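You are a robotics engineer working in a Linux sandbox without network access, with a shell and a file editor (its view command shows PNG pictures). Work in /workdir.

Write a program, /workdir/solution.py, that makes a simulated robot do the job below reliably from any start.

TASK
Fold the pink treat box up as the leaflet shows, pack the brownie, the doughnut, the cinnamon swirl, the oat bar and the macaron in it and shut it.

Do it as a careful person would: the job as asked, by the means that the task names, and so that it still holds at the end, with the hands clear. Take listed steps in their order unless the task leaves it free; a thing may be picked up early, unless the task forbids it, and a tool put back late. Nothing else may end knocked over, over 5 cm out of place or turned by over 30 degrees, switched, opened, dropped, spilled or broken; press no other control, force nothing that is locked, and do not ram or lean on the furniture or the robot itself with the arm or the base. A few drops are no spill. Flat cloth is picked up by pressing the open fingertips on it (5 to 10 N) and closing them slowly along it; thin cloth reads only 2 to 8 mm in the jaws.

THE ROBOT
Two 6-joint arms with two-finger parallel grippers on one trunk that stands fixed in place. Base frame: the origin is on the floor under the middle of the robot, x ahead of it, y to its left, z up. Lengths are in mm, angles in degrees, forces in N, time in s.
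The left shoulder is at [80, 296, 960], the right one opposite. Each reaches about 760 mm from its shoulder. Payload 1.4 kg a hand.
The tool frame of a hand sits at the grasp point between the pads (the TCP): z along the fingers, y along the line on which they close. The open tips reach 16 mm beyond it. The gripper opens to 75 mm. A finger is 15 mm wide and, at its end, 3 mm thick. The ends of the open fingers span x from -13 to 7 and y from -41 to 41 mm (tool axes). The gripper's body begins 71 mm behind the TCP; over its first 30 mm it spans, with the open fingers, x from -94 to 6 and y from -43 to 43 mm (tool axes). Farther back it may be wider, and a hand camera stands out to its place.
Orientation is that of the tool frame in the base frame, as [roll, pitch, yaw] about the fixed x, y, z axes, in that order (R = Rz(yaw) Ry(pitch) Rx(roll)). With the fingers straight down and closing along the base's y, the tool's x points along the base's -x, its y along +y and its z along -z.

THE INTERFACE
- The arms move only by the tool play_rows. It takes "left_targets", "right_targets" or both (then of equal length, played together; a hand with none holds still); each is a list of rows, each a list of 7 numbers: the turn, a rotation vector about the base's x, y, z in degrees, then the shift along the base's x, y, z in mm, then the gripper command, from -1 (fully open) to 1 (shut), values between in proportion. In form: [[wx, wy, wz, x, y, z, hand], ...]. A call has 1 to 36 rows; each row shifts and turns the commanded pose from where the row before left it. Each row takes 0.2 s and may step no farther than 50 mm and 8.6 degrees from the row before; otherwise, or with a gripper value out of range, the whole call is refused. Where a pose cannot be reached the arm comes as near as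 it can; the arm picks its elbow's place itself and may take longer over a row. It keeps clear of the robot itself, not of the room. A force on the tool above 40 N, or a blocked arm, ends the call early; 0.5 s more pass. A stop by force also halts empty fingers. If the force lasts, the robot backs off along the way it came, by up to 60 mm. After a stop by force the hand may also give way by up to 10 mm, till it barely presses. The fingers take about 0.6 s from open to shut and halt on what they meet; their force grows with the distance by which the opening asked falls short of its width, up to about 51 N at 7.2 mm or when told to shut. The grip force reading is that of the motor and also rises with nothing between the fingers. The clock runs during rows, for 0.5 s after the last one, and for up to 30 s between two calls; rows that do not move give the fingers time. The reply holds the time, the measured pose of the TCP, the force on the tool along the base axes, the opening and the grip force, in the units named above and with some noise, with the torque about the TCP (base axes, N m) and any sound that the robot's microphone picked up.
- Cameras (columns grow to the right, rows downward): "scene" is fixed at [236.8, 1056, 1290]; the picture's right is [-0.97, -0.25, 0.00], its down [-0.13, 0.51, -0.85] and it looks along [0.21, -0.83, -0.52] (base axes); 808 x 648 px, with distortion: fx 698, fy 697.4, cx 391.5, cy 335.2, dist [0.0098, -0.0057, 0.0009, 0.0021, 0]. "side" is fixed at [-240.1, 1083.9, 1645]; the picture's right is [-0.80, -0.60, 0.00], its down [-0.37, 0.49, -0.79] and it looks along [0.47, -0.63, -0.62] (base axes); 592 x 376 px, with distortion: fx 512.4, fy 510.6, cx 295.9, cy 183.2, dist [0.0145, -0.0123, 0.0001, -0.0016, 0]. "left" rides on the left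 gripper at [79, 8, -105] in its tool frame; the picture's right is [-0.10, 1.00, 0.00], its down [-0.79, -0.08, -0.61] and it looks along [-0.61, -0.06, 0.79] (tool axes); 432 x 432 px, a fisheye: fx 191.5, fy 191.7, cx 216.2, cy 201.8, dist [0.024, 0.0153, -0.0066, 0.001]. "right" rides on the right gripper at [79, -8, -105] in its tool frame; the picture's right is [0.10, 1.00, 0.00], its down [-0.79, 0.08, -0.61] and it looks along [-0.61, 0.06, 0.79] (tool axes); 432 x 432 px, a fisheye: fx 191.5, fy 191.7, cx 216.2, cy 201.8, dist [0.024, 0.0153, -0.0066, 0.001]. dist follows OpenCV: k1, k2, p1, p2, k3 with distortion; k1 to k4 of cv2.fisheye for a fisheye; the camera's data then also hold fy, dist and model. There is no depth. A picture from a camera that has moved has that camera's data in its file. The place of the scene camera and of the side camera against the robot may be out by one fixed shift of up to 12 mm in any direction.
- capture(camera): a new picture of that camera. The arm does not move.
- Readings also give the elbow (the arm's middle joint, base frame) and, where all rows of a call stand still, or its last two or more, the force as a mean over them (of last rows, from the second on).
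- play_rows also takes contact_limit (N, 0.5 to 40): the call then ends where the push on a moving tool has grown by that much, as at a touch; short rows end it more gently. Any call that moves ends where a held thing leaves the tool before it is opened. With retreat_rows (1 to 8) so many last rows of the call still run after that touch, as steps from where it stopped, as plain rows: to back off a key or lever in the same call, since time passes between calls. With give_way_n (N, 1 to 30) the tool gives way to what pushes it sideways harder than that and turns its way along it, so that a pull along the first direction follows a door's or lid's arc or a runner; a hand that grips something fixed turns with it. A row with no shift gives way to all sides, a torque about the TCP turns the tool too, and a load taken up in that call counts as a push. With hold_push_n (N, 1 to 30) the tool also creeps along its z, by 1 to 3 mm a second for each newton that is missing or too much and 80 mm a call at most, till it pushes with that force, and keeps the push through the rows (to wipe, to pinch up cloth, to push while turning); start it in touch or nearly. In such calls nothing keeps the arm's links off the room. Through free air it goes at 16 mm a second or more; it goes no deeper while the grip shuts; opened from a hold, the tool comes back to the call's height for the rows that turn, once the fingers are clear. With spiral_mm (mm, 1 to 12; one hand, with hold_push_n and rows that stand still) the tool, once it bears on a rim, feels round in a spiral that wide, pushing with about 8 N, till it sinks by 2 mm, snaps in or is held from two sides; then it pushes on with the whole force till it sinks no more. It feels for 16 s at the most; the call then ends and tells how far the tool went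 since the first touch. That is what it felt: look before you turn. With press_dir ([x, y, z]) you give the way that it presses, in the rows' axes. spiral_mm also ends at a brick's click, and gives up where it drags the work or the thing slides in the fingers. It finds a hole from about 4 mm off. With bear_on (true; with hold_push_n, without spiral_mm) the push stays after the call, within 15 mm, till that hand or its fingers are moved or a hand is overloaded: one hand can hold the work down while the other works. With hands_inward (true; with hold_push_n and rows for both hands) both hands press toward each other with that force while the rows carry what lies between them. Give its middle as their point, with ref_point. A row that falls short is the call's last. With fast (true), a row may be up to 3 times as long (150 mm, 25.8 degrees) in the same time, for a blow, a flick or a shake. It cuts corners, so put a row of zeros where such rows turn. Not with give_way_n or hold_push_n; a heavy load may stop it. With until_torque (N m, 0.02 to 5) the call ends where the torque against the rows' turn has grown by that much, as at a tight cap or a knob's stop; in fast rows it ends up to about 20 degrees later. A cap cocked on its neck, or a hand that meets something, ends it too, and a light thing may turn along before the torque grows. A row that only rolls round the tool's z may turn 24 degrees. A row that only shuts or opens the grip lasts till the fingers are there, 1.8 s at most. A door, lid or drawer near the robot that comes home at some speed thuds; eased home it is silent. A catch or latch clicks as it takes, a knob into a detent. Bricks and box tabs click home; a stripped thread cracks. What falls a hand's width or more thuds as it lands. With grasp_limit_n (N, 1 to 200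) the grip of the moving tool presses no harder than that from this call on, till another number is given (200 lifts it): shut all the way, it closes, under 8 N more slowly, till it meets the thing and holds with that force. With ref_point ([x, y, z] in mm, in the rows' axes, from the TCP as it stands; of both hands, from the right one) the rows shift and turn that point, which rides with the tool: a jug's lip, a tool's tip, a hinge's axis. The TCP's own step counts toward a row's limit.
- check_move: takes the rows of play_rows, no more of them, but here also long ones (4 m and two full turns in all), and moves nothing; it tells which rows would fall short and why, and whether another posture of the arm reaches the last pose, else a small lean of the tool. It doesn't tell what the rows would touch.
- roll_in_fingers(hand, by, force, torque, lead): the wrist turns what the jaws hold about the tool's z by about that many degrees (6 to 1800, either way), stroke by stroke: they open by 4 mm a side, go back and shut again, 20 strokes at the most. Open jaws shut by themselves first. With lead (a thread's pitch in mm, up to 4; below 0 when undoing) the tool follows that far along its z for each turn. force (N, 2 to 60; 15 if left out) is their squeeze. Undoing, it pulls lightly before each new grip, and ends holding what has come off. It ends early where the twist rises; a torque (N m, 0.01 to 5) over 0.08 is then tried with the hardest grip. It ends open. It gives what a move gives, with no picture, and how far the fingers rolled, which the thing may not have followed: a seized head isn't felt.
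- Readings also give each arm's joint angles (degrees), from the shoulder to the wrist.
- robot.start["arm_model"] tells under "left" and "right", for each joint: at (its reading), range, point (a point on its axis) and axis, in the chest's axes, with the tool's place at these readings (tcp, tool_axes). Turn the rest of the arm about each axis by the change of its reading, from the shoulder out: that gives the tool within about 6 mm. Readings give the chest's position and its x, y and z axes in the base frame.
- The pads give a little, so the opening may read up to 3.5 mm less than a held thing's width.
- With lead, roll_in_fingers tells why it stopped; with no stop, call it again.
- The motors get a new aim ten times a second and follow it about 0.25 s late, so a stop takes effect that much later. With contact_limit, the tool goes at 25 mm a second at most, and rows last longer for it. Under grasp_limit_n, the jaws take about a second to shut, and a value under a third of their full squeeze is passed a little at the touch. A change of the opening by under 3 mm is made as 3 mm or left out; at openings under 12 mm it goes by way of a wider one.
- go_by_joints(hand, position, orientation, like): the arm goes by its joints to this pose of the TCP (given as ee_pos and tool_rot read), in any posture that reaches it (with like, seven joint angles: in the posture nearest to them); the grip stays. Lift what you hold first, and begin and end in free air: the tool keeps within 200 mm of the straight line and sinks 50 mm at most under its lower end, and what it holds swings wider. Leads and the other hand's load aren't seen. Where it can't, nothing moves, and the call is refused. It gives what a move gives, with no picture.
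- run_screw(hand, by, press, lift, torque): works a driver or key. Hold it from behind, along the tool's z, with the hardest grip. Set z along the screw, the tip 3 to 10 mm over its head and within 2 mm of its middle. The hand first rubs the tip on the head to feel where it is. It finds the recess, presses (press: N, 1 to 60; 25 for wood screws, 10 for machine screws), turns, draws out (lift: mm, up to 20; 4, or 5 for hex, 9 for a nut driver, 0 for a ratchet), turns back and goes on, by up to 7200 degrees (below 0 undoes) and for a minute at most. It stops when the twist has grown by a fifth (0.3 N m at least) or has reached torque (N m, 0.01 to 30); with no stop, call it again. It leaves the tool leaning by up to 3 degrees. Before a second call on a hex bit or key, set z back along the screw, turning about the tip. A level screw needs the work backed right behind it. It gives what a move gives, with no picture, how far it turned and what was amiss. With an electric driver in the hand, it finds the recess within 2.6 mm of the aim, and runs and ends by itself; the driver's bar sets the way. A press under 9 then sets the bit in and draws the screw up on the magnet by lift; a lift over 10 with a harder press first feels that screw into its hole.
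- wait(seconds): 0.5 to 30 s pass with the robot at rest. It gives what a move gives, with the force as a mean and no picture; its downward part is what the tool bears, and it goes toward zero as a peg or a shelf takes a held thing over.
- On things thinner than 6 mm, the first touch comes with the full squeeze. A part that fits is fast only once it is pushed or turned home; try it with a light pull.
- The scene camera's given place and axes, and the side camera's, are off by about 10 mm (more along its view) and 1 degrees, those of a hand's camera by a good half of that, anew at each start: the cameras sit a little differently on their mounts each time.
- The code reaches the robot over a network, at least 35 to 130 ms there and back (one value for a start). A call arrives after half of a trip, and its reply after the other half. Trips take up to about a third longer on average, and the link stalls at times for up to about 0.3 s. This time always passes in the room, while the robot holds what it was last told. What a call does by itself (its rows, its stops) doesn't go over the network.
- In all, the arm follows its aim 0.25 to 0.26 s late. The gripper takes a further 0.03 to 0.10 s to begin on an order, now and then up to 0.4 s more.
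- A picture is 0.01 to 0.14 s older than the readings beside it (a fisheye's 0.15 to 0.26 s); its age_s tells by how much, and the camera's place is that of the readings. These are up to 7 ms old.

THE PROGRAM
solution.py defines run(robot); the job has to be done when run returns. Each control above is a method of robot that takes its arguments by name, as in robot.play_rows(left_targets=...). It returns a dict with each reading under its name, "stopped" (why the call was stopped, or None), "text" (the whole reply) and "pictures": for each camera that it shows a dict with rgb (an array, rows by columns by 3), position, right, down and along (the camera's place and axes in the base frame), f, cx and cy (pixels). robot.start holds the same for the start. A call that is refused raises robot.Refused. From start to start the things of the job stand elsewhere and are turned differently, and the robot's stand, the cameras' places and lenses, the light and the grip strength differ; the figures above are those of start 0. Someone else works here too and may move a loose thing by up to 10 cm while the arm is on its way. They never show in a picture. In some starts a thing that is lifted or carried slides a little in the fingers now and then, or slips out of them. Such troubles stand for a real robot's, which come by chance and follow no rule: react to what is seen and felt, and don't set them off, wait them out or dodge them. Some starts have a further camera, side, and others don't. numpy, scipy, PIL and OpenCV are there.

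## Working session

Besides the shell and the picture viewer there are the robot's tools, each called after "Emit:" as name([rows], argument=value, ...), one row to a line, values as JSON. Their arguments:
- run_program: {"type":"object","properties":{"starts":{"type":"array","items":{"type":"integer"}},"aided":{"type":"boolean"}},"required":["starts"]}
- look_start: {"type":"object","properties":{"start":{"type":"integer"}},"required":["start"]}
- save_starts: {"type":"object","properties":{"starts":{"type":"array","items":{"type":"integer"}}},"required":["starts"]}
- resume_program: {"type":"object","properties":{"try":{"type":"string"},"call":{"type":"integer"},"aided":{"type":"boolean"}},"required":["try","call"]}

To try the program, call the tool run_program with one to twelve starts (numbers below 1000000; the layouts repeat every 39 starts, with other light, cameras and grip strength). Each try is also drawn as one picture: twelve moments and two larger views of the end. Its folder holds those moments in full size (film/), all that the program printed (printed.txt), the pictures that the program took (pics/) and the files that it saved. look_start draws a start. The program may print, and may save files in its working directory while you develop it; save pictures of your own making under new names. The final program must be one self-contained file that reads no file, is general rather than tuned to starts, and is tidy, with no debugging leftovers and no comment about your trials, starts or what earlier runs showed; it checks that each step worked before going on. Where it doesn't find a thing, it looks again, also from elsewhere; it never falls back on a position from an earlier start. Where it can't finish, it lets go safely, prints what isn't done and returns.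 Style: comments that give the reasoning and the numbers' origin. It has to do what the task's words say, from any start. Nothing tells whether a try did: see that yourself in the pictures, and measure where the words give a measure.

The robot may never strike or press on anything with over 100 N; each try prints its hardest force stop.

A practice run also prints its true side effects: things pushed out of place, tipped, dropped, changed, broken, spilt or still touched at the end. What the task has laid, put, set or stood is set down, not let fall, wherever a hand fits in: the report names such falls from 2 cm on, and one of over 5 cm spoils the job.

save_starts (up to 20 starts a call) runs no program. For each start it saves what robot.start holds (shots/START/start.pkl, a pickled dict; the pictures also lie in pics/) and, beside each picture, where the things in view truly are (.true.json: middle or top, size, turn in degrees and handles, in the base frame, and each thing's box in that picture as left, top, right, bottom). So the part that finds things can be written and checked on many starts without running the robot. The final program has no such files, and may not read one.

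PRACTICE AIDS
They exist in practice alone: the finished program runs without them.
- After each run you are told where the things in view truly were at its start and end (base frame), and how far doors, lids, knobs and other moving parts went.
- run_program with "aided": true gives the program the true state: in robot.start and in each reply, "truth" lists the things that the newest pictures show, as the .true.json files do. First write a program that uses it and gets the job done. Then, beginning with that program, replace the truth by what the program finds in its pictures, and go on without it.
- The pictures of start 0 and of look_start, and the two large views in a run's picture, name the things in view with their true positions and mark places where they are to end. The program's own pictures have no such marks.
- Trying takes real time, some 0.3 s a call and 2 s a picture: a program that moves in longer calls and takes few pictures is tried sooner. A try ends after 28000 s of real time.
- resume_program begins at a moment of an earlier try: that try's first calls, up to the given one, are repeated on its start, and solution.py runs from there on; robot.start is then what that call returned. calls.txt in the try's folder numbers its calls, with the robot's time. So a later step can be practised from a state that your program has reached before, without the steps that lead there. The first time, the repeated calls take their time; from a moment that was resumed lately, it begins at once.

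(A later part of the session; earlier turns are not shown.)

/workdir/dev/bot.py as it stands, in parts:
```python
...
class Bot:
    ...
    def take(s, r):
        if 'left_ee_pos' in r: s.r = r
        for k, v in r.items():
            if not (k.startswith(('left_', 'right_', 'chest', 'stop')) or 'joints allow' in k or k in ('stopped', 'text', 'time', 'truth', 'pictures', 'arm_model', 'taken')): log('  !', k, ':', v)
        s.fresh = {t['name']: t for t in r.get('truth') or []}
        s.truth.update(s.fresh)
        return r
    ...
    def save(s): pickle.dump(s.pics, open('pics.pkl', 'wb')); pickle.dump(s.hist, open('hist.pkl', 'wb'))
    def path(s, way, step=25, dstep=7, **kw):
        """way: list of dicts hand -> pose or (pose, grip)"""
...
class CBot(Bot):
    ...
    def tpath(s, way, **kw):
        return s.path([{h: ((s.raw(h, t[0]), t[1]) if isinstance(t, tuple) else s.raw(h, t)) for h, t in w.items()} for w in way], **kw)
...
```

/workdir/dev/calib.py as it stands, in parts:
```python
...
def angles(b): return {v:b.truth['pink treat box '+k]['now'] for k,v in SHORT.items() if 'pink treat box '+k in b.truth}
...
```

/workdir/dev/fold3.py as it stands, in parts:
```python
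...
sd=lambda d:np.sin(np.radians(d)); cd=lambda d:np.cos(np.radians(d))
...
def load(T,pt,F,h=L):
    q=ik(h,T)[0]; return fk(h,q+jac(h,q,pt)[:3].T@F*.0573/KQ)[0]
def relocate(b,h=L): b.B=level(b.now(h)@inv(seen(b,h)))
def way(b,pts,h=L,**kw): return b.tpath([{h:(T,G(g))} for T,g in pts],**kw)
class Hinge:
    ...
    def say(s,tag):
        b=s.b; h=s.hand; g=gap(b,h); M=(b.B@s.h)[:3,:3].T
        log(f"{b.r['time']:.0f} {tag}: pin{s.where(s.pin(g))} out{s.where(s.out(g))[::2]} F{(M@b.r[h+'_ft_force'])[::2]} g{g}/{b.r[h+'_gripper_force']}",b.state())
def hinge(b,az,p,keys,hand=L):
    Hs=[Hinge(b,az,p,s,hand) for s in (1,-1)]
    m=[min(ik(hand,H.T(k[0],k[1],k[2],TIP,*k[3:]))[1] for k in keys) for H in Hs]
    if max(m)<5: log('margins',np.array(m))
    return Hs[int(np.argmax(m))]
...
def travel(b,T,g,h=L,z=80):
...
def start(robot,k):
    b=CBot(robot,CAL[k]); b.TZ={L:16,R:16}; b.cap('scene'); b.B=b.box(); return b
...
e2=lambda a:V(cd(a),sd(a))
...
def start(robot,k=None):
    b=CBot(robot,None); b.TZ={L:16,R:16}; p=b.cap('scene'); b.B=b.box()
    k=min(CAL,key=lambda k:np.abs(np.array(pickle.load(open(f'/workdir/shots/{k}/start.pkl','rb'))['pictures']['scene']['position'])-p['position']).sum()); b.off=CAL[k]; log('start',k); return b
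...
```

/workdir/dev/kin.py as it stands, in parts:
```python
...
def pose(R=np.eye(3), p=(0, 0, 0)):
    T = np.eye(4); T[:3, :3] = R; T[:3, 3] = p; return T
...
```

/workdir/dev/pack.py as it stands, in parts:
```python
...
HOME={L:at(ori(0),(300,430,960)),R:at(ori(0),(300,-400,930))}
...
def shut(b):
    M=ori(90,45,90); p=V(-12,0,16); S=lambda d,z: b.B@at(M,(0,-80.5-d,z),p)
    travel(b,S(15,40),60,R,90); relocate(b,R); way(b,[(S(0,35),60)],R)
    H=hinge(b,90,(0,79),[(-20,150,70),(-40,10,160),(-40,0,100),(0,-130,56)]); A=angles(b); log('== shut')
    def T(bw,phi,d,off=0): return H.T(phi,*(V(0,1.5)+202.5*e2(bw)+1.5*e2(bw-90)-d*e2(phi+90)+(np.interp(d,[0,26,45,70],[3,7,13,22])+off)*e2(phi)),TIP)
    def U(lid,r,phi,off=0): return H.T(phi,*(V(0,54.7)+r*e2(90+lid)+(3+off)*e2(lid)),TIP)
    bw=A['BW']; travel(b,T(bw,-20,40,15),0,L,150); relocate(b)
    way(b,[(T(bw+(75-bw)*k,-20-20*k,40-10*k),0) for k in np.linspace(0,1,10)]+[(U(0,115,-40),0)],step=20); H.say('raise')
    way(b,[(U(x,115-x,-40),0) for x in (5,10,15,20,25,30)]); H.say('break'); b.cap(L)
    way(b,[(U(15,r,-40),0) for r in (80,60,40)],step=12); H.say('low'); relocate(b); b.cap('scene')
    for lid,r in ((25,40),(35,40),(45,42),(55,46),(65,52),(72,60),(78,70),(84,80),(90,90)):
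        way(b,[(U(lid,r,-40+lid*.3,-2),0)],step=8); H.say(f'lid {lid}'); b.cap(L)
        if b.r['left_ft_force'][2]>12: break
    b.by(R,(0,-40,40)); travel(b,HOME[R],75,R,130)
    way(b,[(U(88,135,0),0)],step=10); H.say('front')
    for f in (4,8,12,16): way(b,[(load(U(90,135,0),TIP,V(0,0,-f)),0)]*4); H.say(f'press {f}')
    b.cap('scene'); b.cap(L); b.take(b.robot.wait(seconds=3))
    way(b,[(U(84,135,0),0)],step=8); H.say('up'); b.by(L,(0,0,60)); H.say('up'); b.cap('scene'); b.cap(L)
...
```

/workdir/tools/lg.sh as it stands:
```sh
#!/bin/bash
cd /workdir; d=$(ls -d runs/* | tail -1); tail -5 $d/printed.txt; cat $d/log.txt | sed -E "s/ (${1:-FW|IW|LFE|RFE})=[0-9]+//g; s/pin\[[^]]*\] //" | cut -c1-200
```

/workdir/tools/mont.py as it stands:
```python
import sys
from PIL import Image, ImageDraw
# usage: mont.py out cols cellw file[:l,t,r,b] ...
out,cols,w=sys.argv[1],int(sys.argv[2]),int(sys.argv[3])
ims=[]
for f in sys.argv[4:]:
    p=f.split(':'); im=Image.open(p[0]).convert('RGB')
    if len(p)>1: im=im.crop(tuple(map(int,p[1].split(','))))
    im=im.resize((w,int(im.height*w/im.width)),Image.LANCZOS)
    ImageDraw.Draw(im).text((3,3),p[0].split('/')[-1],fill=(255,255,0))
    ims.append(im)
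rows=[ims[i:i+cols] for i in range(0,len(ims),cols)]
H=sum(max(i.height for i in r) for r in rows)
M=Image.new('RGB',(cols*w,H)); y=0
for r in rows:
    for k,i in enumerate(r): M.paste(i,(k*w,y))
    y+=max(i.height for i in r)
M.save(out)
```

Emit:
resume_program(try="078_start33", call=399, aided=true)

```text
start 33: the program ran to its end; ended at 861 s after 44 calls; force stops 0; side effects: none; picture: runs/079_start33/film.png
truly, at the start (base frame, mm): pink treat box middle [400.0, 278.0, 741.0], turned 7.0 degrees; brownie middle [222.0, -67.0, 766.0], turned -76.0 degrees; pink treat box inside top [400.0, 280.0, 743.0], turned 7.0 degrees; doughnut middle [305.0, -51.0, 763.0], turned -80.0 degrees; cinnamon swirl middle [389.0, -36.0, 763.0], turned -40.0 degrees; oat bar middle [263.0, -164.0, 763.0], turned 7.0 degrees; macaron middle [381.0, -142.0, 764.0], turned -80.0 degrees; pink treat box left front ear middle [292.0, 158.0, 741.0], turned to -0.0 degrees (shut 90.0, open 0.0); pink treat box wall top middle [418.0, 143.0, 741.0], turned to -0.0 degrees (shut 90.0, open 0.0); pink treat box front wall middle [414.0, 173.0, 741.0], turned to -0.0 degrees (shut 90.0, open 0.0); pink treat box inner wall middle [421.0, 114.0, 741.0], turned to -0.0 degrees (shut 90.0, open 0.0); pink treat box left side middle [278.0, 262.0, 741.0], turned to 0.0 degrees (shut 90.0, open 0.0); serving board middle [313.0, -106.0, 746.0], turned -80.0 degrees; pink treat box right front ear middle [536.0, 189.0, 741.0], turned to -0.0 degrees (shut 90.0, open 0.0); pink treat box left back ear middle [265.0, 366.0, 741.0], turned to 0.0 degrees (shut 90.0, open 0.0); pink treat box back wall middle [387.0, 383.0, 741.0], turned to -0.0 degrees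 (shut 90.0, open 0.0)
truly, at the end (base frame, mm): pink treat box middle [374.0, 132.0, 741.0], turned 0.0 degrees; brownie middle [331.0, 117.0, 757.0], turned -180.0 degrees; pink treat box inside top [374.0, 134.0, 743.0], turned 0.0 degrees; doughnut middle [319.0, 169.0, 754.0], turned 79.0 degrees; cinnamon swirl middle [420.0, 168.0, 754.0], turned 30.0 degrees; oat bar middle [416.0, 110.0, 754.0], turned 180.0 degrees; macaron middle [366.0, 175.0, 755.0], turned 15.0 degrees; pink treat box back wall middle [375.0, 236.0, 751.0], turned to 20.4 degrees (shut 90.0, open 0.0); pink treat box right back ear middle [442.0, 209.0, 768.0], turned to 87.7 degrees (shut 90.0, open 0.0); pink treat box left back ear middle [307.0, 211.0, 768.0], turned to 85.1 degrees (shut 90.0, open 0.0); pink treat box wall top middle [374.0, 56.0, 795.0], turned to 87.2 degrees (shut 90.0, open 0.0); pink treat box lid middle [376.0, 332.0, 782.0], turned to -3.0 degrees (shut 90.0, open 0.0); pink treat box inner wall middle [374.0, 60.0, 769.0], turned to 92.0 degrees (shut 90.0, open 0.0); pink treat box front wall middle [374.0, 53.0, 768.0], turned to 89.5 degrees (shut 90.0, open 0.0); pink treat box right side middle [471.0, 132.0, 768.0], turned to 89.2 degrees (shut 90.0, open 0.0); pink treat box left side middle [277.0, 133.0, 768.0], turned to 89.2 degrees (shut 90.0, open 0.0)
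truly, parts that move: pink treat box left front ear turns from 90 (shut) to 0 (open) degrees: -0 at the start, -0 to 89.6 on the way, 89.6 at the end; pink treat box wall top turns from 90 (shut) to 0 (open) degrees: -0 at the start, -0 to 88.6 on the way, 87.2 at the end; pink treat box front wall turns from 90 (shut) to 0 (open) degrees: -0 at the start, -0 to 90.5 on the way, 89.5 at the end; pink treat box inner wall turns from 90 (shut) to 0 (open) degrees: -0 at the start, -0 to 101.8 on the way, 92 at the end; pink treat box left side turns from 90 (shut) to 0 (open) degrees: 0 at the start, 0 to 89.2 on the way, 89.2 at the end; pink treat box right front ear turns from 90 (shut) to 0 (open) degrees: -0 at the start, -0 to 90 on the way, 89.6 at the end; pink treat box left back ear turns from 90 (shut) to 0 (open) degrees: 0 at the start, 0 to 85.1 on the way, 85.1 at the end; pink treat box back wall turns from 90 (shut) to 0 (open) degrees: -0 at the start, -0 to 27.9 on the way, 20.4 at the end
```

```bash
cd /workdir && tools/lg.sh 'LFE|RFE|FW|LS|RS|IW'; d=$(ls -d runs/* | tail -1); python3 tools/mont.py out/a.png 4 400 $(ls $d/pics/*.png | tail -13 | head -12)
```

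```text
start 33
== shut
813 raise: out[  3.  169.4] F[ 0.5 -0.3] g0.0/44.0 box 374,132,741,0,t0 WT=87 RBE=88
815 break: out[-39.3 130.5] F[0.3 0.3] g0.0/43.6 box 374,132,741,0,t0 WT=87 LBE=85 RBE=88 BW=20
816 low: out[-7.5 95.3] F[-0.6  0.6] g0.0/43.9 box 374,132,741,0,t0 WT=87 LBE=85 RBE=88 BW=20 LID=-3
818 lid 52: out[-30.2  80.8] F[0.3 0.1] g0.0/43.8 box 374,132,741,0,t0 WT=87 LBE=85 RBE=88 BW=20
8.142197757499162 1 30
827 caught: out[156.5 103.4] F[ 1.1 -0.8] g44.5/0.0 box 374,132,741,0,t0 WT=87 LBE=85 RBE=88 BW=20
829 stop: out[ 5.4 31.9] F[ 0.9 -0.1] g0.0/43.6 box 374,132,741,0,t0 WT=87 LBE=85 RBE=88 BW=20 LID=-3
831 fl 74: out[150.8  96.5] F[-3.3  0.8] g41.6/0.0 box 374,132,741,0,t0 WT=87 LBE=85 RBE=88 BW=20 LID=-3
832 fl 95: out[143.6  91. ] F[-2.6 -0.8] g37.6/0.1 box 374,132,741,0,t0 WT=87 LBE=85 RBE=88 BW=20 LID=-3
834 fl 116: out[132.3  89.2] F[-0.8  0.1] g28.1/0.0 box 374,132,741,0,t0 WT=87 LBE=85 RBE=88 BW=20 LID=-3
835 lid 68: out[137.3  80.5] F[-0.   0.8] g31.3/0.1 box 374,132,741,0,t0 WT=87 LBE=85 RBE=88 BW=20 LID=-3
836 lid 72: out[139.7  72.5] F[-0.4  1.2] g31.3/0.0 box 374,132,741,0,t0 WT=87 LBE=85 RBE=88 BW=20 LID=-3
837 lid 76: out[141.   65.7] F[-0.4  0.2] g31.3/0.0 box 374,132,741,0,t0 WT=87 LBE=85 RBE=88 BW=20 LID=-3
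838 lid 79: out[144.5  62. ] F[1.6 1.2] g31.3/0.0 box 374,132,741,0,t0 WT=87 LBE=85 RBE=88 BW=20 LID=-3
839 lid 81: out[145.6  59.6] F[1.5 0.5] g31.3/0.0 box 374,132,741,0,t0 WT=87 LBE=85 RBE=88 BW=20 LID=-3
840 home 81: out[139.6  63.4] F[2.2 0.4] g25.2/0.0 box 374,132,741,0,t0 WT=87 LBE=85 RBE=88 BW=20 LID=-3
842 home 82: out[143.2  69.6] F[0.6 0.7] g25.2/0.0 box 374,132,741,0,t0 WT=87 LBE=85 RBE=88 BW=20 LID=-3
843 home 86: out[144.6  64.6] F[-0.6 -0.4] g25.2/0.1 box 374,132,741,0,t0 WT=87 LBE=85 RBE=88 BW=20 LID=-3
844 home 89: out[145.9  59.3] F[-0.7  0.8] g25.2/0.1 box 374,132,741,0,t0 WT=87 LBE=85 RBE=88 BW=20 LID=-3
845 home 90.5: out[145.7  55.9] F[0.1 1.2] g25.2/0.1 box 374,132,741,0,t0 WT=87 LBE=85 RBE=88 BW=20 LID=-3
849 up: out[145.9  64.2] F[-2.7 -0.6] g25.2/0.1 box 374,132,741,0,t0 WT=87 LBE=85 RBE=88 BW=20 LID=-3
861 end: out[145.3 135.5] F[-1.2 -0.4] g25.2/0.0 box 374,132,741,0,t0 WT=87 LBE=85 RBE=88 BW=20 LID=-3
```

```bash
cd /workdir && d=$(ls -d runs/* | tail -1); ls $d/pics | grep png | tr '\n' ' '; sed -n '400,412p' $d/calls.txt; python3 tools/mont.py out/a.png 4 400 $(ls $d/pics/*.png | tail -15 | head -4)
```

```text
455_scene.png 458_right.png 461_left.png 466_scene.png 469_right.png 470_scene.png 472_right.png 473_scene.png 478_right.png 479_scene.png 485_right.png 486_scene.png 496_right.png 497_scene.png 498_scene.png 400 795.8 s capture
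401 800.2 s play_rows
402 807.0 s play_rows
403 807.1 s capture
404 807.9 s play_rows
405 809.9 s play_rows
406 809.9 s capture
407 813.0 s play_rows
408 814.7 s play_rows
409 816.5 s play_rows
410 818.1 s play_rows
411 818.1 s capture
412 819.5 s play_rows
```

View /workdir/out/a.png

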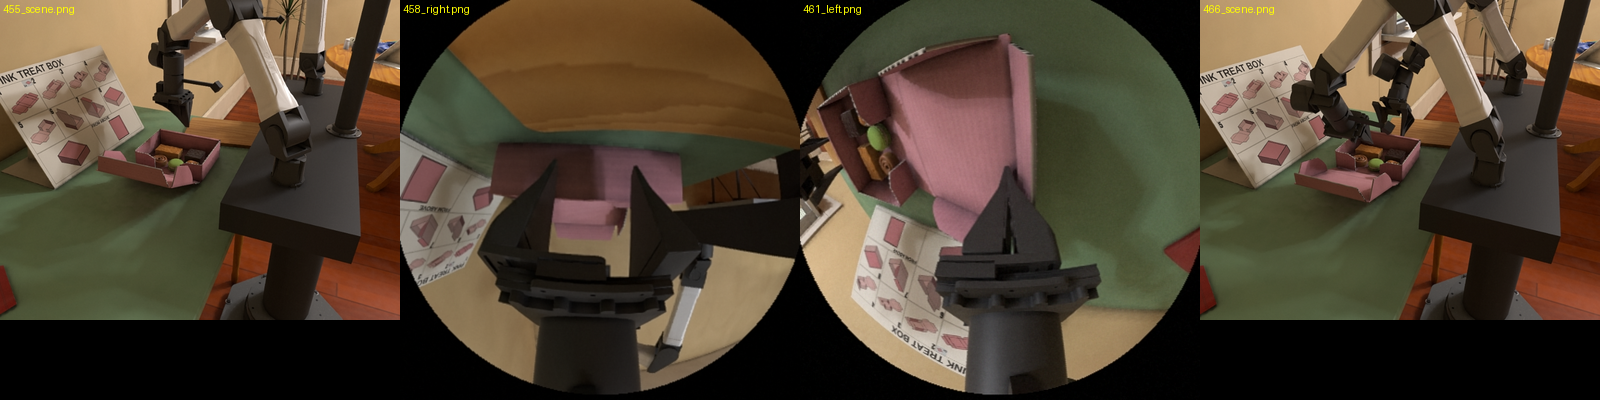

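```bash
cd /workdir && sed -i 's/travel(b,T(bw,-20,40,15),0,L,150)/travel(b,T(bw,-20,40,40),0,L,165)/' dev/pack.py
```

```text
(no output)
```

Emit:
resume_program(try="078_start33", call=399, aided=true)

```text
start 33: the program ran to its end; ended at 861 s after 44 calls; force stops 0; side effects: treat box lid is still touched; picture: runs/080_start33/film.png
truly, at the start (base frame, mm): pink treat box middle [400.0, 278.0, 741.0], turned 7.0 degrees; brownie middle [222.0, -67.0, 766.0], turned -76.0 degrees; pink treat box inside top [400.0, 280.0, 743.0], turned 7.0 degrees; doughnut middle [305.0, -51.0, 763.0], turned -80.0 degrees; cinnamon swirl middle [389.0, -36.0, 763.0], turned -40.0 degrees; oat bar middle [263.0, -164.0, 763.0], turned 7.0 degrees; macaron middle [381.0, -142.0, 764.0], turned -80.0 degrees; pink treat box left front ear middle [292.0, 158.0, 741.0], turned to -0.0 degrees (shut 90.0, open 0.0); pink treat box wall top middle [418.0, 143.0, 741.0], turned to -0.0 degrees (shut 90.0, open 0.0); pink treat box front wall middle [414.0, 173.0, 741.0], turned to -0.0 degrees (shut 90.0, open 0.0); pink treat box inner wall middle [421.0, 114.0, 741.0], turned to -0.0 degrees (shut 90.0, open 0.0); pink treat box left side middle [278.0, 262.0, 741.0], turned to 0.0 degrees (shut 90.0, open 0.0); serving board middle [313.0, -106.0, 746.0], turned -80.0 degrees; pink treat box right front ear middle [536.0, 189.0, 741.0], turned to -0.0 degrees (shut 90.0, open 0.0); pink treat box left back ear middle [265.0, 366.0, 741.0], turned to 0.0 degrees (shut 90.0, open 0.0); pink treat box back wall middle [387.0, 383.0, 741.0], turned to -0.0 degrees (shut 90.0, open 0.0)
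truly, at the end (base frame, mm): pink treat box middle [373.0, 89.0, 741.0], turned -1.0 degrees; brownie middle [329.0, 74.0, 757.0], turned 179.0 degrees; pink treat box inside top [373.0, 90.0, 743.0], turned -1.0 degrees; doughnut middle [317.0, 126.0, 754.0], turned 79.0 degrees; cinnamon swirl middle [419.0, 124.0, 754.0], turned 29.0 degrees; oat bar middle [414.0, 66.0, 754.0], turned 180.0 degrees; macaron middle [365.0, 131.0, 755.0], turned 14.0 degrees; pink treat box back wall middle [375.0, 176.0, 767.0], turned to 71.2 degrees (shut 90.0, open 0.0); pink treat box lid middle [375.0, 204.0, 863.0], turned to 3.7 degrees (shut 90.0, open 0.0); pink treat box right back ear middle [442.0, 164.0, 768.0], turned to 88.9 degrees (shut 90.0, open 0.0); pink treat box left back ear middle [307.0, 167.0, 768.0], turned to 88.3 degrees (shut 90.0, open 0.0); pink treat box wall top middle [371.0, 13.0, 795.0], turned to 87.2 degrees (shut 90.0, open 0.0); pink treat box left lid wing middle [284.0, 187.0, 872.0], turned to 94.9 degrees (shut 90.0, open 0.0); pink treat box right lid wing middle [468.0, 184.0, 872.0], turned to 87.1 degrees (shut 90.0, open 0.0); pink treat box inner wall middle [371.0, 16.0, 769.0], turned to 92.0 degrees (shut 90.0, open 0.0); pink treat box front wall middle [371.0, 9.0, 768.0], turned to 89.5 degrees (shut 90.0, open 0.0)
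truly, parts that move: pink treat box left front ear turns from 90 (shut) to 0 (open) degrees: -0 at the start, -0 to 89.6 on the way, 89.6 at the end; pink treat box wall top turns from 90 (shut) to 0 (open) degrees: -0 at the start, -0 to 87.2 on the way, 87.2 at the end; pink treat box front wall turns from 90 (shut) to 0 (open) degrees: -0 at the start, -0 to 89.5 on the way, 89.5 at the end; pink treat box inner wall turns from 90 (shut) to 0 (open) degrees: -0 at the start, -0 to 92 on the way, 92 at the end; pink treat box left side turns from 90 (shut) to 0 (open) degrees: 0 at the start, 0 to 89.2 on the way, 89.2 at the end; pink treat box right front ear turns from 90 (shut) to 0 (open) degrees: -0 at the start, -0 to 89.6 on the way, 89.6 at the end; pink treat box left back ear turns from 90 (shut) to 0 (open) degrees: 0 at the start, 0 to 90.1 on the way, 88.3 at the end; pink treat box back wall turns from 90 (shut) to 0 (open) degrees: -0 at the start, -0 to 90.5 on the way, 71.2 at the end
```

```bash
cd /workdir && tools/lg.sh 'LFE|RFE|FW|LS|RS|IW|WT'; d=$(ls -d runs/* | tail -1); python3 tools/mont.py out/a.png 4 400 $(ls $d/pics/*.png | tail -13 | head -12)
```

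```text
start 33
== shut
813 raise: out[  4.8 168. ] F[1.5 0.8] g0.0/43.6 box 374,120,741,-1,t0 LID=8 FL=54 LW=95 RW=87
815 break: out[-37.6 129.5] F[2.2 1.3] g0.0/43.6 box 373,120,742,0,t0 BW=90 LID=14 FL=54 LW=95 RW=87
817 low: out[-6.9 94.9] F[0.5 1.5] g0.0/43.5 box 373,120,741,0,t0 RBE=89 BW=82 LID=5 LW=95 RW=87
818 lid 52: out[-27.  78.] F[ 3.8 -0.1] g0.0/43.8 box 374,116,741,-1,t0 LBE=90 RBE=90 BW=90 LID=9 LW=95
7.890209894189923 1 30
827 caught: out[155.6 103.7] F[-3.   0.4] g44.5/0.0 box 373,89,742,-1,t0 LBE=88 RBE=89 BW=74 LID=3 LW=95 RW=87
829 stop: out[ 5.6 31.1] F[0.9 0.8] g0.0/44.0 box 373,89,741,-1,t0 LBE=88 RBE=89 BW=71 LID=4
831 fl 74: out[151.2  96.3] F[-3.2 -0.1] g41.6/0.1 box 373,89,741,-1,t0 LBE=88 RBE=89 BW=71 LID=4
832 fl 95: out[143.   90.7] F[-3.2 -0.9] g37.6/0.0 box 373,89,741,-1,t0 LBE=88 RBE=89 BW=71 LID=4
833 fl 116: out[132.2  89.2] F[-1.2 -0.6] g28.1/0.1 box 373,89,741,-1,t0 LBE=88 RBE=89 BW=71 LID=4
835 lid 68: out[136.6  80.8] F[-0.1  1.2] g31.3/0.1 box 373,89,741,-1,t0 LBE=88 RBE=89 BW=71 LID=4
836 lid 72: out[139.2  72.9] F[0.7 1.3] g31.3/0.0 box 373,89,741,-1,t0 LBE=88 RBE=89 BW=71 LID=4
837 lid 76: out[141.6  65.3] F[0.2 0.8] g31.3/0.1 box 373,89,741,-1,t0 LBE=88 RBE=89 BW=71 LID=4
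838 lid 79: out[144.2  62.6] F[2.2 0.4] g31.3/0.0 box 373,89,741,-1,t0 LBE=88 RBE=89 BW=71 LID=4
839 lid 81: out[145.8  59.4] F[2.4 0.5] g31.3/0.1 box 373,89,741,-1,t0 LBE=88 RBE=89 BW=71 LID=4
840 home 81: out[140.8  63.2] F[ 2.  -0.3] g25.2/0.0 box 373,89,741,-1,t0 LBE=88 RBE=89 BW=71 LID=4
842 home 82: out[143.2  69.1] F[-0.1  0. ] g25.2/0.0 box 373,89,741,-1,t0 LBE=88 RBE=89 BW=71 LID=4
843 home 86: out[145.2  64.6] F[2.5 0.2] g25.2/0.0 box 373,89,741,-1,t0 LBE=88 RBE=89 BW=71 LID=4
844 home 89: out[145.6  58.8] F[-0.7  0. ] g25.2/0.0 box 373,89,741,-1,t0 LBE=88 RBE=89 BW=71 LID=4
845 home 90.5: out[145.6  55.8] F[-0.3  0.8] g25.2/0.0 box 373,89,741,-1,t0 LBE=88 RBE=89 BW=71 LID=4
849 up: out[146.4  63.4] F[ 0.5 -1.5] g25.2/0.1 box 373,89,741,-1,t0 LBE=88 RBE=89 BW=71 LID=4
861 end: out[145.8 134.5] F[-0.8 -0.5] g25.2/0.1 box 373,89,741,-1,t0 LBE=88 RBE=89 BW=71 LID=4 LW=95 RW=87
```

View /workdir/out/a.png

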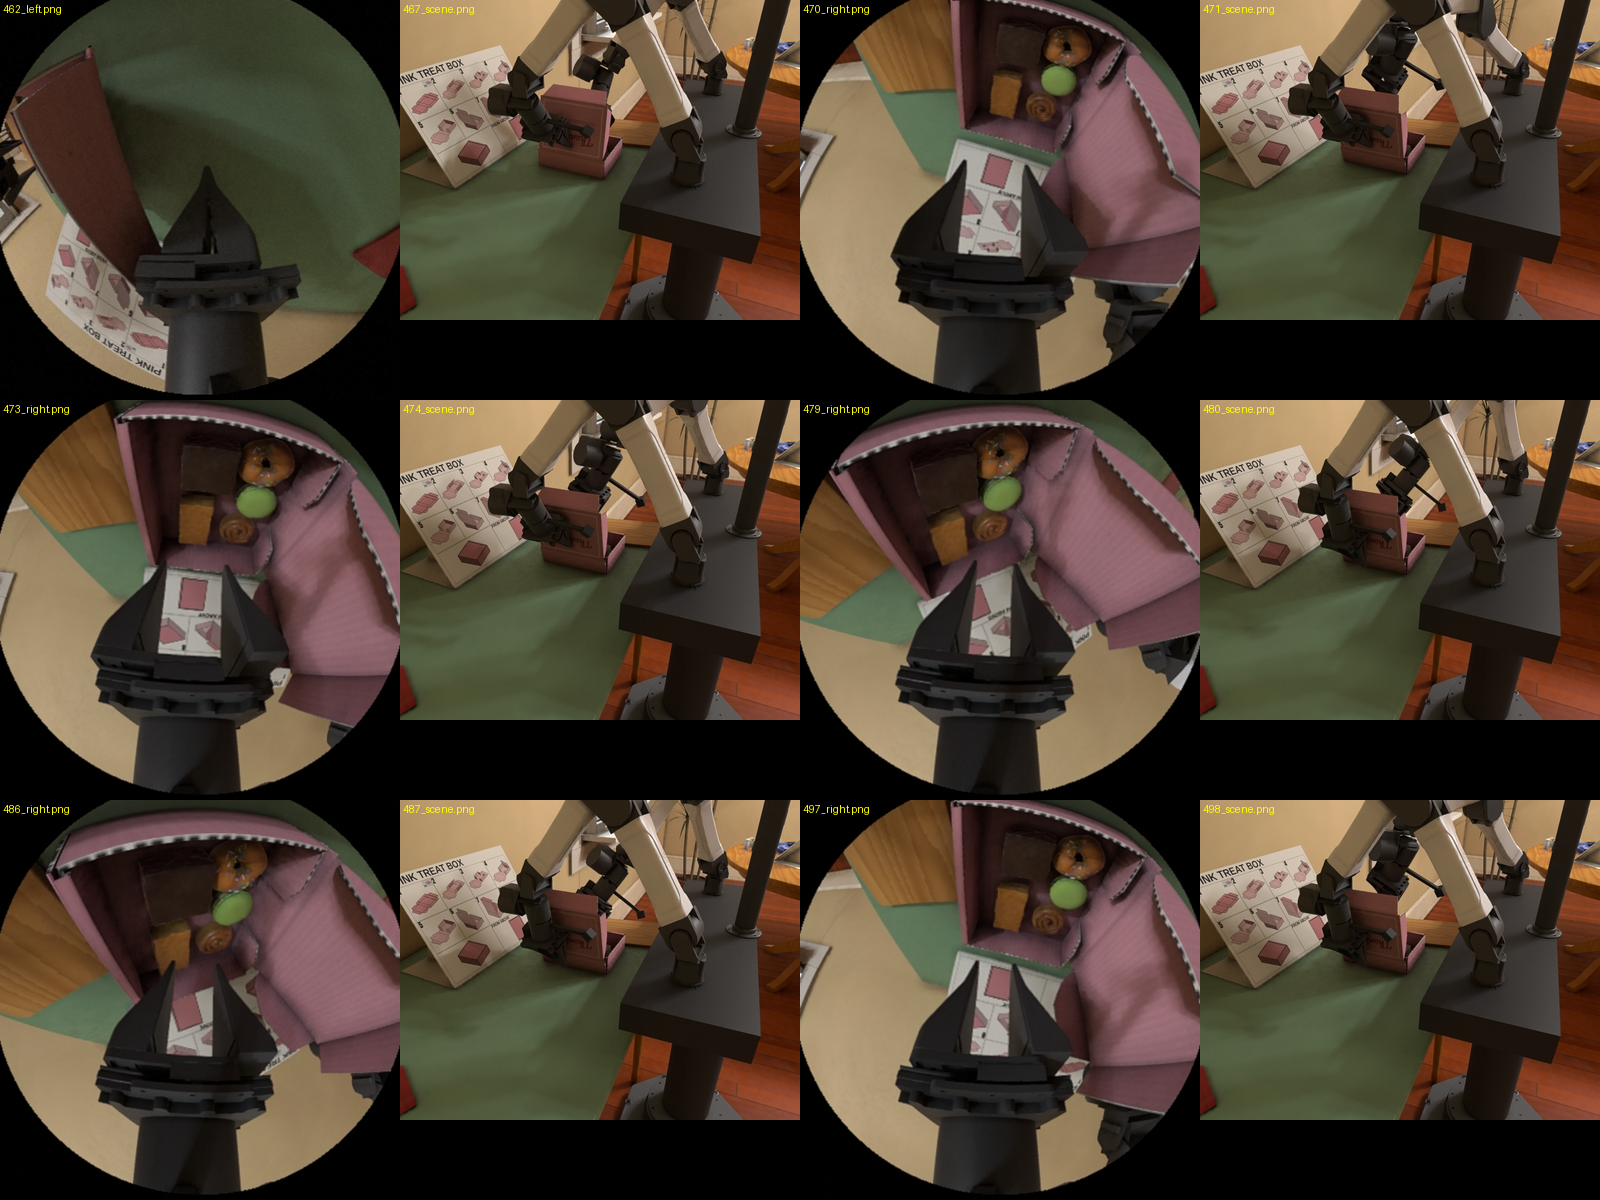

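```bash
cd /workdir
cat >> dev/pack.py <<'E'
f2=lambda a:V(sd(a),cd(a))
def shut(b):
    H=hinge(b,90,(0,79),[(-20,150,70),(-40,10,160),(-40,0,100),(0,-130,56)]); A=angles(b); log('== shut')
    F=Hinge(b,-90,(0,79),1,R); cant=20; pr=V(-10,0,16)
    def T(bw,phi,d,off=0): return H.T(phi,*(V(0,1.5)+202.5*e2(bw)+1.5*e2(bw-90)-d*e2(phi+90)+(np.interp(d,[0,26,45,70],[3,7,13,22])+off)*e2(phi)),TIP)
    def U(lid,r,phi,f=0,t=0): return load(H.T(phi,*(V(0,54.7)+r*e2(90+lid)+3*e2(lid)),TIP),TIP,b.B[:3,:3]@V(0,*(-f*e2(lid)+t*e2(90+lid))))
    bw=A['BW']; travel(b,T(bw,-20,40,40),0,L,165); BL=b.B
    travel(b,F.T(-45,185,40,pr,cant),0,R,90); relocate(b,R); way(b,[(F.T(-45,160,35,pr,cant),0)],R); log(BL[:3,3],b.B[:3,3]); b.B=BL
    way(b,[(T(bw+(75-bw)*k,-20-20*k,40-10*k),0) for k in np.linspace(0,1,10)]+[(U(0,115,-40),0),(U(0,70,-40,1.5),0)],step=20); H.say('raise')
    b.B=b.B@pose(p=(0,-6,0))
    for X in np.linspace(5,60,12).reshape(4,3): way(b,[(U(x,70+x*.7,-40+x/6,2.5-x/50,.5),0) for x in X],step=12); H.say(f'lid {X[-1]:.0f}')
    b.cap('scene'); b.cap(R)
    way(b,[(U(60,r,-30,150/r),0) for r in np.linspace(110,35,8)],step=12); H.say('back'); BL=b.B
    way(b,[(F.T(-45,215,45,pr,cant),0),(F.T(-45,215,100,pr,cant),0),(F.T(-40,180,130,pr,cant),0)],R); b.cap('scene'); relocate(b,R); BR=b.B; F.say('hover'); log(BR[:3,3])
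    lam=60
    for i in range(3):
        e=66-angles(b)['LID']
        if abs(e)<2: break
        lam+=e*.8; b.B=BL; way(b,[(U(lam,35,-30,4.3),0)]*2); b.cap(R); H.say('trim')
    lid=angles(b)['LID']; b.B=BR
    def Q(lid,fl,d,f=0): return load(F.T(-40,*(V(-2,54.7)+147.8*f2(lid)+d*f2(lid+fl)+3*f2(lid+fl-90)),pr,cant),pr,b.B[:3,:3]@V(0,f*sd(lid+fl-90),-f*cd(lid+fl-90)),R)
    way(b,[(Q(lid,30,32),0)],R)
    for X in np.linspace(50,178-lid,12).reshape(4,3): way(b,[(Q(lid,x,32-(x-50)/8,(x-50)/14),0) for x in X],R,step=8); F.say(f'fl {X[-1]:.0f}')
    b.cap(R); b.cap('scene')
    for x in np.linspace(lid,79,5)[1:]:
        b.B=BR; q=Q(x,178-x,24-(x-lid)/3,4.3); b.B=BL
        b.tpath([{R:(q,1),L:(U(lam+x-lid,35,-30,7),1)}]*2,step=8); b.B=BR; F.say(f'in {x:.0f}')
    b.cap(R); b.cap('scene')
    way(b,[(F.T(-40,175,75,pr,cant),0),(F.T(-40,175,110,pr,cant),0)],R); F.say('out'); b.cap(R)
    b.by(L,(0,40,60)); F.say('left off'); b.cap('scene')
    for x in (70,80,85,88,90,91): way(b,[(F.T(-30,*(V(-2,57)+125*f2(x)),pr,cant),0)]*2,R,step=10); F.say(f'home {x}')
    b.take(b.robot.wait(seconds=3)); b.by(R,(0,0,12)); F.say('up'); b.by(R,(0,0,70)); b.take(b.robot.wait(seconds=10)); b.cap(R); b.cap('scene'); F.say('end')
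E
cat > solution.py <<'E'
import sys; sys.path.insert(0,'/workdir/dev')
from pack import *
def run(robot):
    b=start(robot); b.strict=1; relocate(b)
    shut(b)
    b.cap('scene'); b.save()
E
```

```text
(no output)
```

Emit:
resume_program(try="078_start33", call=399, aided=true)

```text
start 33: the program ran to its end; ended at 861 s after 51 calls; force stops 0; side effects: treat box lid is still touched; picture: runs/081_start33/film.png
truly, at the start (base frame, mm): pink treat box middle [400.0, 278.0, 741.0], turned 7.0 degrees; brownie middle [222.0, -67.0, 766.0], turned -76.0 degrees; pink treat box inside top [400.0, 280.0, 743.0], turned 7.0 degrees; doughnut middle [305.0, -51.0, 763.0], turned -80.0 degrees; cinnamon swirl middle [389.0, -36.0, 763.0], turned -40.0 degrees; oat bar middle [263.0, -164.0, 763.0], turned 7.0 degrees; macaron middle [381.0, -142.0, 764.0], turned -80.0 degrees; pink treat box left front ear middle [292.0, 158.0, 741.0], turned to -0.0 degrees (shut 90.0, open 0.0); pink treat box wall top middle [418.0, 143.0, 741.0], turned to -0.0 degrees (shut 90.0, open 0.0); pink treat box front wall middle [414.0, 173.0, 741.0], turned to -0.0 degrees (shut 90.0, open 0.0); pink treat box inner wall middle [421.0, 114.0, 741.0], turned to -0.0 degrees (shut 90.0, open 0.0); pink treat box left side middle [278.0, 262.0, 741.0], turned to 0.0 degrees (shut 90.0, open 0.0); serving board middle [313.0, -106.0, 746.0], turned -80.0 degrees; pink treat box right front ear middle [536.0, 189.0, 741.0], turned to -0.0 degrees (shut 90.0, open 0.0); pink treat box left back ear middle [265.0, 366.0, 741.0], turned to 0.0 degrees (shut 90.0, open 0.0); pink treat box back wall middle [387.0, 383.0, 741.0], turned to -0.0 degrees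 (shut 90.0, open 0.0)
truly, at the end (base frame, mm): pink treat box middle [376.0, 138.0, 741.0], turned -3.0 degrees; brownie middle [333.0, 122.0, 757.0], turned 178.0 degrees; pink treat box inside top [376.0, 139.0, 743.0], turned -3.0 degrees; doughnut middle [322.0, 175.0, 754.0], turned 77.0 degrees; cinnamon swirl middle [424.0, 171.0, 754.0], turned 28.0 degrees; oat bar middle [417.0, 112.0, 754.0], turned 178.0 degrees; macaron middle [370.0, 179.0, 755.0], turned 13.0 degrees; pink treat box lid middle [380.0, 210.0, 856.0], turned to 52.8 degrees (shut 90.0, open 0.0); pink treat box lid flap middle [377.0, 158.0, 927.0], turned to 54.4 degrees (shut 90.0, open 0.0); pink treat box wall top middle [373.0, 62.0, 795.0], turned to 87.2 degrees (shut 90.0, open 0.0); pink treat box left lid wing middle [288.0, 195.0, 850.0], turned to 94.1 degrees (shut 90.0, open 0.0); pink treat box right lid wing middle [472.0, 186.0, 850.0], turned to 87.3 degrees (shut 90.0, open 0.0); pink treat box back wall middle [381.0, 229.0, 765.0], turned to 62.0 degrees (shut 90.0, open 0.0); pink treat box inner wall middle [373.0, 65.0, 769.0], turned to 92.0 degrees (shut 90.0, open 0.0); pink treat box front wall middle [372.0, 58.0, 768.0], turned to 89.5 degrees (shut 90.0, open 0.0); pink treat box left back ear middle [313.0, 218.0, 768.0], turned to 87.6 degrees (shut 90.0, open 0.0)
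truly, parts that move: pink treat box left front ear turns from 90 (shut) to 0 (open) degrees: -0 at the start, -0 to 89.6 on the way, 89.6 at the end; pink treat box wall top turns from 90 (shut) to 0 (open) degrees: -0 at the start, -0 to 87.2 on the way, 87.2 at the end; pink treat box front wall turns from 90 (shut) to 0 (open) degrees: -0 at the start, -0 to 89.5 on the way, 89.5 at the end; pink treat box inner wall turns from 90 (shut) to 0 (open) degrees: -0 at the start, -0 to 92 on the way, 92 at the end; pink treat box left side turns from 90 (shut) to 0 (open) degrees: 0 at the start, 0 to 89.2 on the way, 89.2 at the end; pink treat box right front ear turns from 90 (shut) to 0 (open) degrees: -0 at the start, -0 to 89.6 on the way, 89.6 at the end; pink treat box left back ear turns from 90 (shut) to 0 (open) degrees: 0 at the start, 0 to 90 on the way, 87.6 at the end; pink treat box back wall turns from 90 (shut) to 0 (open) degrees: -0 at the start, -0 to 90.5 on the way, 62 at the end
```

```bash
cd /workdir && tools/lg.sh 'LFE|RFE|FW|LS|RS|IW|WT|LBE|RBE'; d=$(ls -d runs/* | tail -1); python3 tools/mont.py out/a.png 4 400 $(ls $d/pics/*.png | tail -9 | head -8)
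```

```text
start 33
== shut
[375.1 129.7 740. ] [369.3 133.4 740. ]
813 raise: out[  1.5 127. ] F[0.3 1.2] g0.0/43.4 box 374,133,741,0,t0 BW=87 LID=8 FL=54 LW=95 RW=87
814 lid 15: out[-20.3 134. ] F[2.5 0.1] g0.0/43.7 box 375,133,741,0,t0 BW=90 LID=20 FL=54 LW=95 RW=87
815 lid 30: out[-43.1 134.6] F[2.3 0.5] g0.0/43.5 box 375,133,745,-1,t3 BW=90 LID=32 FL=54 LW=95 RW=87
817 lid 45: out[-70.  128.8] F[ 2.6 -0.1] g0.0/43.7 box 376,131,741,-2,t0 LID=46 FL=54 LW=95 RW=87
818 lid 60: out[-95.2 115.3] F[1.4 1.4] g0.0/43.7 box 376,131,741,-2,t0 LID=60 FL=54 LW=95 RW=87
820 back: out[-33.9  77.8] F[0.3 2.8] g0.0/43.7 box 376,132,741,-2,t0 BW=90 LID=62 FL=54 LW=95
822 hover: out[187.4 126.6] F[-0.  -1.4] g0.0/43.2 box 376,132,741,-2,t0 BW=90 LID=62 FL=54 LW=95 RW=87
[371.3 131.6 740. ]
824 trim: out[-34.4  76.6] F[-0.2  3. ] g0.0/44.1 box 376,132,741,-2,t0 BW=90 LID=63 FL=54 LW=95 RW=87
825 trim: out[-34.2  74.8] F[-0.4  3.3] g0.0/43.8 box 376,132,741,-2,t0 BW=90 LID=66 FL=54 LW=95 RW=87
827 fl 61: out[159.1  97.2] F[1.5 0.7] g0.0/43.8 box 376,132,741,-2,t0 BW=90 LID=66 FL=60 LW=95
828 fl 78: out[153.8  90.3] F[3.2 1.1] g0.0/43.8 box 376,132,741,-2,t0 BW=88 LID=69 FL=71 LW=95
829 fl 95: out[145.8  88. ] F[5.7 1. ] g0.0/43.9 box 376,132,741,-2,t0 BW=87 LID=72 FL=83 LW=95
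830 fl 112: out[136.3  90.4] F[5.4 1.2] g0.0/43.3 box 376,136,741,-3,t0 BW=86 LID=75 FL=85 LW=95
832 in 69: out[137.4  85.4] F[2.9 1. ] g0.0/43.8 box 376,137,741,-3,t0 BW=86 LID=77 FL=80
833 in 72: out[137.3  83.6] F[8.5 9.6] g0.0/43.8 box 376,137,741,-3,t0 BW=86 LID=77 FL=80
834 in 76: out[137.2  82.2] F[16.1 17.3] g0.0/43.9 box 376,137,741,-3,t0 BW=86 LID=77 FL=80
835 in 79: out[136.9  80.5] F[24.  26.9] g0.0/43.6 box 376,138,741,-3,t0 BW=86 LID=78 FL=79
836 out: out[174.  106.9] F[ 0.1 -1.3] g0.0/44.5 box 376,138,741,-3,t0 BW=88 LID=83 FL=54 LW=94
837 left off: out[173.9 107. ] F[ 0.1 -0.5] g0.0/43.6 box 376,138,741,-3,t0 BW=62 LID=53 FL=54 LW=94 RW=87
840 home 70: out[114.1  98.6] F[ 2.5 -0.3] g0.0/43.8 box 376,138,741,-3,t0 BW=62 LID=53 FL=54 LW=94 RW=87
841 home 80: out[120.9  77. ] F[-1.4  0.7] g0.0/43.7 box 376,138,741,-3,t0 BW=62 LID=53 FL=54 LW=94 RW=87
842 home 85: out[122.6  65.5] F[-0.2  0.6] g0.0/44.1 box 376,138,741,-3,t0 BW=62 LID=53 FL=54 LW=94 RW=87
843 home 88: out[122.7  59.8] F[-0.6  0.9] g0.0/43.3 box 376,138,741,-3,t0 BW=62 LID=53 FL=54 LW=94 RW=87
844 home 90: out[122.8  55.2] F[-0.1  1.5] g0.0/43.5 box 376,138,741,-3,t0 BW=62 LID=53 FL=54 LW=94 RW=87
845 home 91: out[122.5  52.8] F[-0.4  1.9] g0.0/44.0 box 376,138,741,-3,t0 BW=62 LID=53 FL=54 LW=94 RW=87
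849 up: out[122.6  62.2] F[ 0.1 -1.9] g0.0/44.1 box 376,138,741,-3,t0 BW=62 LID=53 FL=54 LW=94 RW=87
861 end: out[122.2 132.8] F[ 0.1 -1.3] g0.0/43.3 box 376,138,741,-3,t0 BW=62 LID=53 FL=54 LW=94 RW=87
```

```bash
cd /workdir && awk '$2>818 && $2<827' runs/081_start33/calls.txt
cat >> dev/pack.py <<'E'
def tuck(b):
    H=hinge(b,90,(0,79),[(-20,150,70),(-40,10,160),(-40,0,100),(0,-130,56)]); F=Hinge(b,-90,(10,79),1,R); cant=28; pr=V(-10,0,16)
    def U(lid,r,phi,f=0,t=0): return load(H.T(phi,*(V(0,54.7)+r*e2(90+lid)+3*e2(lid)),TIP),TIP,b.B[:3,:3]@V(0,*(-f*e2(lid)+t*e2(90+lid))))
    def Q(phi,v,z,f=0): return load(F.T(phi,v,z,pr,cant),pr,b.B[:3,:3]@V(0,f,0),R)
    lid=angles(b)['LID']; v,z=V(0,54.7)+147.8*f2(lid)+44*f2(lid+54)
    way(b,[(Q(-10,v+30,z),0),(Q(5,v+15,z-12),0)],R); relocate(b,R)
    for k in np.linspace(0,1,7): way(b,[(Q(5-30*k,v+6+(141-v-6)*k,z-12+(63-z+12)*k**.7,3.5*k),0)],R,step=8); F.say(f'fl {k:.1f}')
    way(b,[(Q(-28,141,48,3.5),0)]*2,R,step=8); F.say('dip'); b.cap(R); b.cap('scene')
    for x,r in ((62,50),(64,65),(68,70),(72,72),(76,74),(80,76),(83,78)): way(b,[(U(x,r,-30,4),0)]*2,step=8); F.say(f'in {x}')
    b.cap(R); b.cap('scene')
    way(b,[(Q(-35,155,70,1),0),(Q(-35,190,110),0)],R,step=12); F.say('out'); b.cap(R)
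    travel(b,HOME[R],0,R,130)
    for x,r in ((83,100),(85,120),(88,120),(90,120),(91,120)): way(b,[(U(x,r,-10,3),0)]*2,step=10); H.say(f'home {x}')
    b.take(b.robot.wait(seconds=3)); b.by(L,(0,0,12)); H.say('up'); b.by(L,(0,0,70)); b.take(b.robot.wait(seconds=10)); b.cap(L); b.cap('scene'); H.say('end')
E
cat > solution.py <<'E'
import sys; sys.path.insert(0,'/workdir/dev')
from pack import *
def run(robot):
    b=start(robot); b.strict=1; relocate(b,R)
    tuck(b)
    b.cap('scene'); b.save()
E
```

```text
413 820.2 s play_rows
414 822.4 s play_rows
415 822.5 s capture
416 822.5 s capture
417 823.6 s play_rows
418 823.6 s capture
419 824.6 s play_rows
420 824.7 s capture
421 825.6 s play_rows
```

Emit:
resume_program(try="081_start33", call=414, aided=true)

```text
start 33: the program ran to its end; ended at 871 s after 38 calls; force stops 0; side effects: none; picture: runs/082_start33/film.png
truly, at the start (base frame, mm): pink treat box middle [400.0, 278.0, 741.0], turned 7.0 degrees; brownie middle [222.0, -67.0, 766.0], turned -76.0 degrees; pink treat box inside top [400.0, 280.0, 743.0], turned 7.0 degrees; doughnut middle [305.0, -51.0, 763.0], turned -80.0 degrees; cinnamon swirl middle [389.0, -36.0, 763.0], turned -40.0 degrees; oat bar middle [263.0, -164.0, 763.0], turned 7.0 degrees; macaron middle [381.0, -142.0, 764.0], turned -80.0 degrees; pink treat box left front ear middle [292.0, 158.0, 741.0], turned to -0.0 degrees (shut 90.0, open 0.0); pink treat box wall top middle [418.0, 143.0, 741.0], turned to -0.0 degrees (shut 90.0, open 0.0); pink treat box front wall middle [414.0, 173.0, 741.0], turned to -0.0 degrees (shut 90.0, open 0.0); pink treat box inner wall middle [421.0, 114.0, 741.0], turned to -0.0 degrees (shut 90.0,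 open 0.0); pink treat box left side middle [278.0, 262.0, 741.0], turned to 0.0 degrees (shut 90.0, open 0.0); serving board middle [313.0, -106.0, 746.0], turned -80.0 degrees; pink treat box right front ear middle [536.0, 189.0, 741.0], turned to -0.0 degrees (shut 90.0, open 0.0); pink treat box left back ear middle [265.0, 366.0, 741.0], turned to 0.0 degrees (shut 90.0, open 0.0); pink treat box back wall middle [387.0, 383.0, 741.0], turned to -0.0 degrees (shut 90.0, open 0.0)
truly, at the end (base frame, mm): pink treat box middle [373.0, 126.0, 741.0], turned -2.0 degrees; brownie middle [329.0, 109.0, 757.0], turned 178.0 degrees; pink treat box inside top [373.0, 128.0, 743.0], turned -2.0 degrees; doughnut middle [317.0, 164.0, 754.0], turned 79.0 degrees; cinnamon swirl middle [420.0, 159.0, 754.0], turned 28.0 degrees; oat bar middle [414.0, 100.0, 754.0], turned 178.0 degrees; macaron middle [366.0, 168.0, 755.0], turned 14.0 degrees; pink treat box lid middle [374.0, 133.0, 792.0], turned to 94.3 degrees (shut 90.0, open 0.0); pink treat box wall top middle [370.0, 50.0, 795.0], turned to 87.0 degrees (shut 90.0, open 0.0); pink treat box lid flap middle [370.0, 58.0, 767.0], turned to 85.5 degrees (shut 90.0, open 0.0); pink treat box inner wall middle [370.0, 54.0, 769.0], turned to 92.2 degrees (shut 90.0, open 0.0); pink treat box front wall middle [370.0, 47.0, 768.0], turned to 89.5 degrees (shut 90.0, open 0.0); pink treat box left lid wing middle [283.0, 134.0, 771.0], turned to 94.4 degrees (shut 90.0, open 0.0); pink treat box right lid wing middle [466.0, 127.0, 771.0], turned to 88.0 degrees (shut 90.0, open 0.0); pink treat box left side middle [277.0, 130.0, 768.0], turned to 89.6 degrees (shut 90.0, open 0.0); pink treat box back wall middle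 [377.0, 206.0, 768.0], turned to 87.8 degrees (shut 90.0, open 0.0)
truly, parts that move: pink treat box left front ear turns from 90 (shut) to 0 (open) degrees: -0 at the start, -0 to 89.6 on the way, 89.6 at the end; pink treat box wall top turns from 90 (shut) to 0 (open) degrees: -0 at the start, -0 to 87.2 on the way, 87 at the end; pink treat box front wall turns from 90 (shut) to 0 (open) degrees: -0 at the start, -0 to 89.5 on the way, 89.5 at the end; pink treat box inner wall turns from 90 (shut) to 0 (open) degrees: -0 at the start, -0 to 92.2 on the way, 92.2 at the end; pink treat box left side turns from 90 (shut) to 0 (open) degrees: 0 at the start, 0 to 89.6 on the way, 89.6 at the end; pink treat box right front ear turns from 90 (shut) to 0 (open) degrees: -0 at the start, -0 to 89.6 on the way, 89.6 at the end; pink treat box left back ear turns from 90 (shut) to 0 (open) degrees: 0 at the start, 0 to 90.1 on the way, 89.5 at the end; pink treat box back wall turns from 90 (shut) to 0 (open) degrees: -0 at the start, -0 to 90.5 on the way, 87.8 at the end
```

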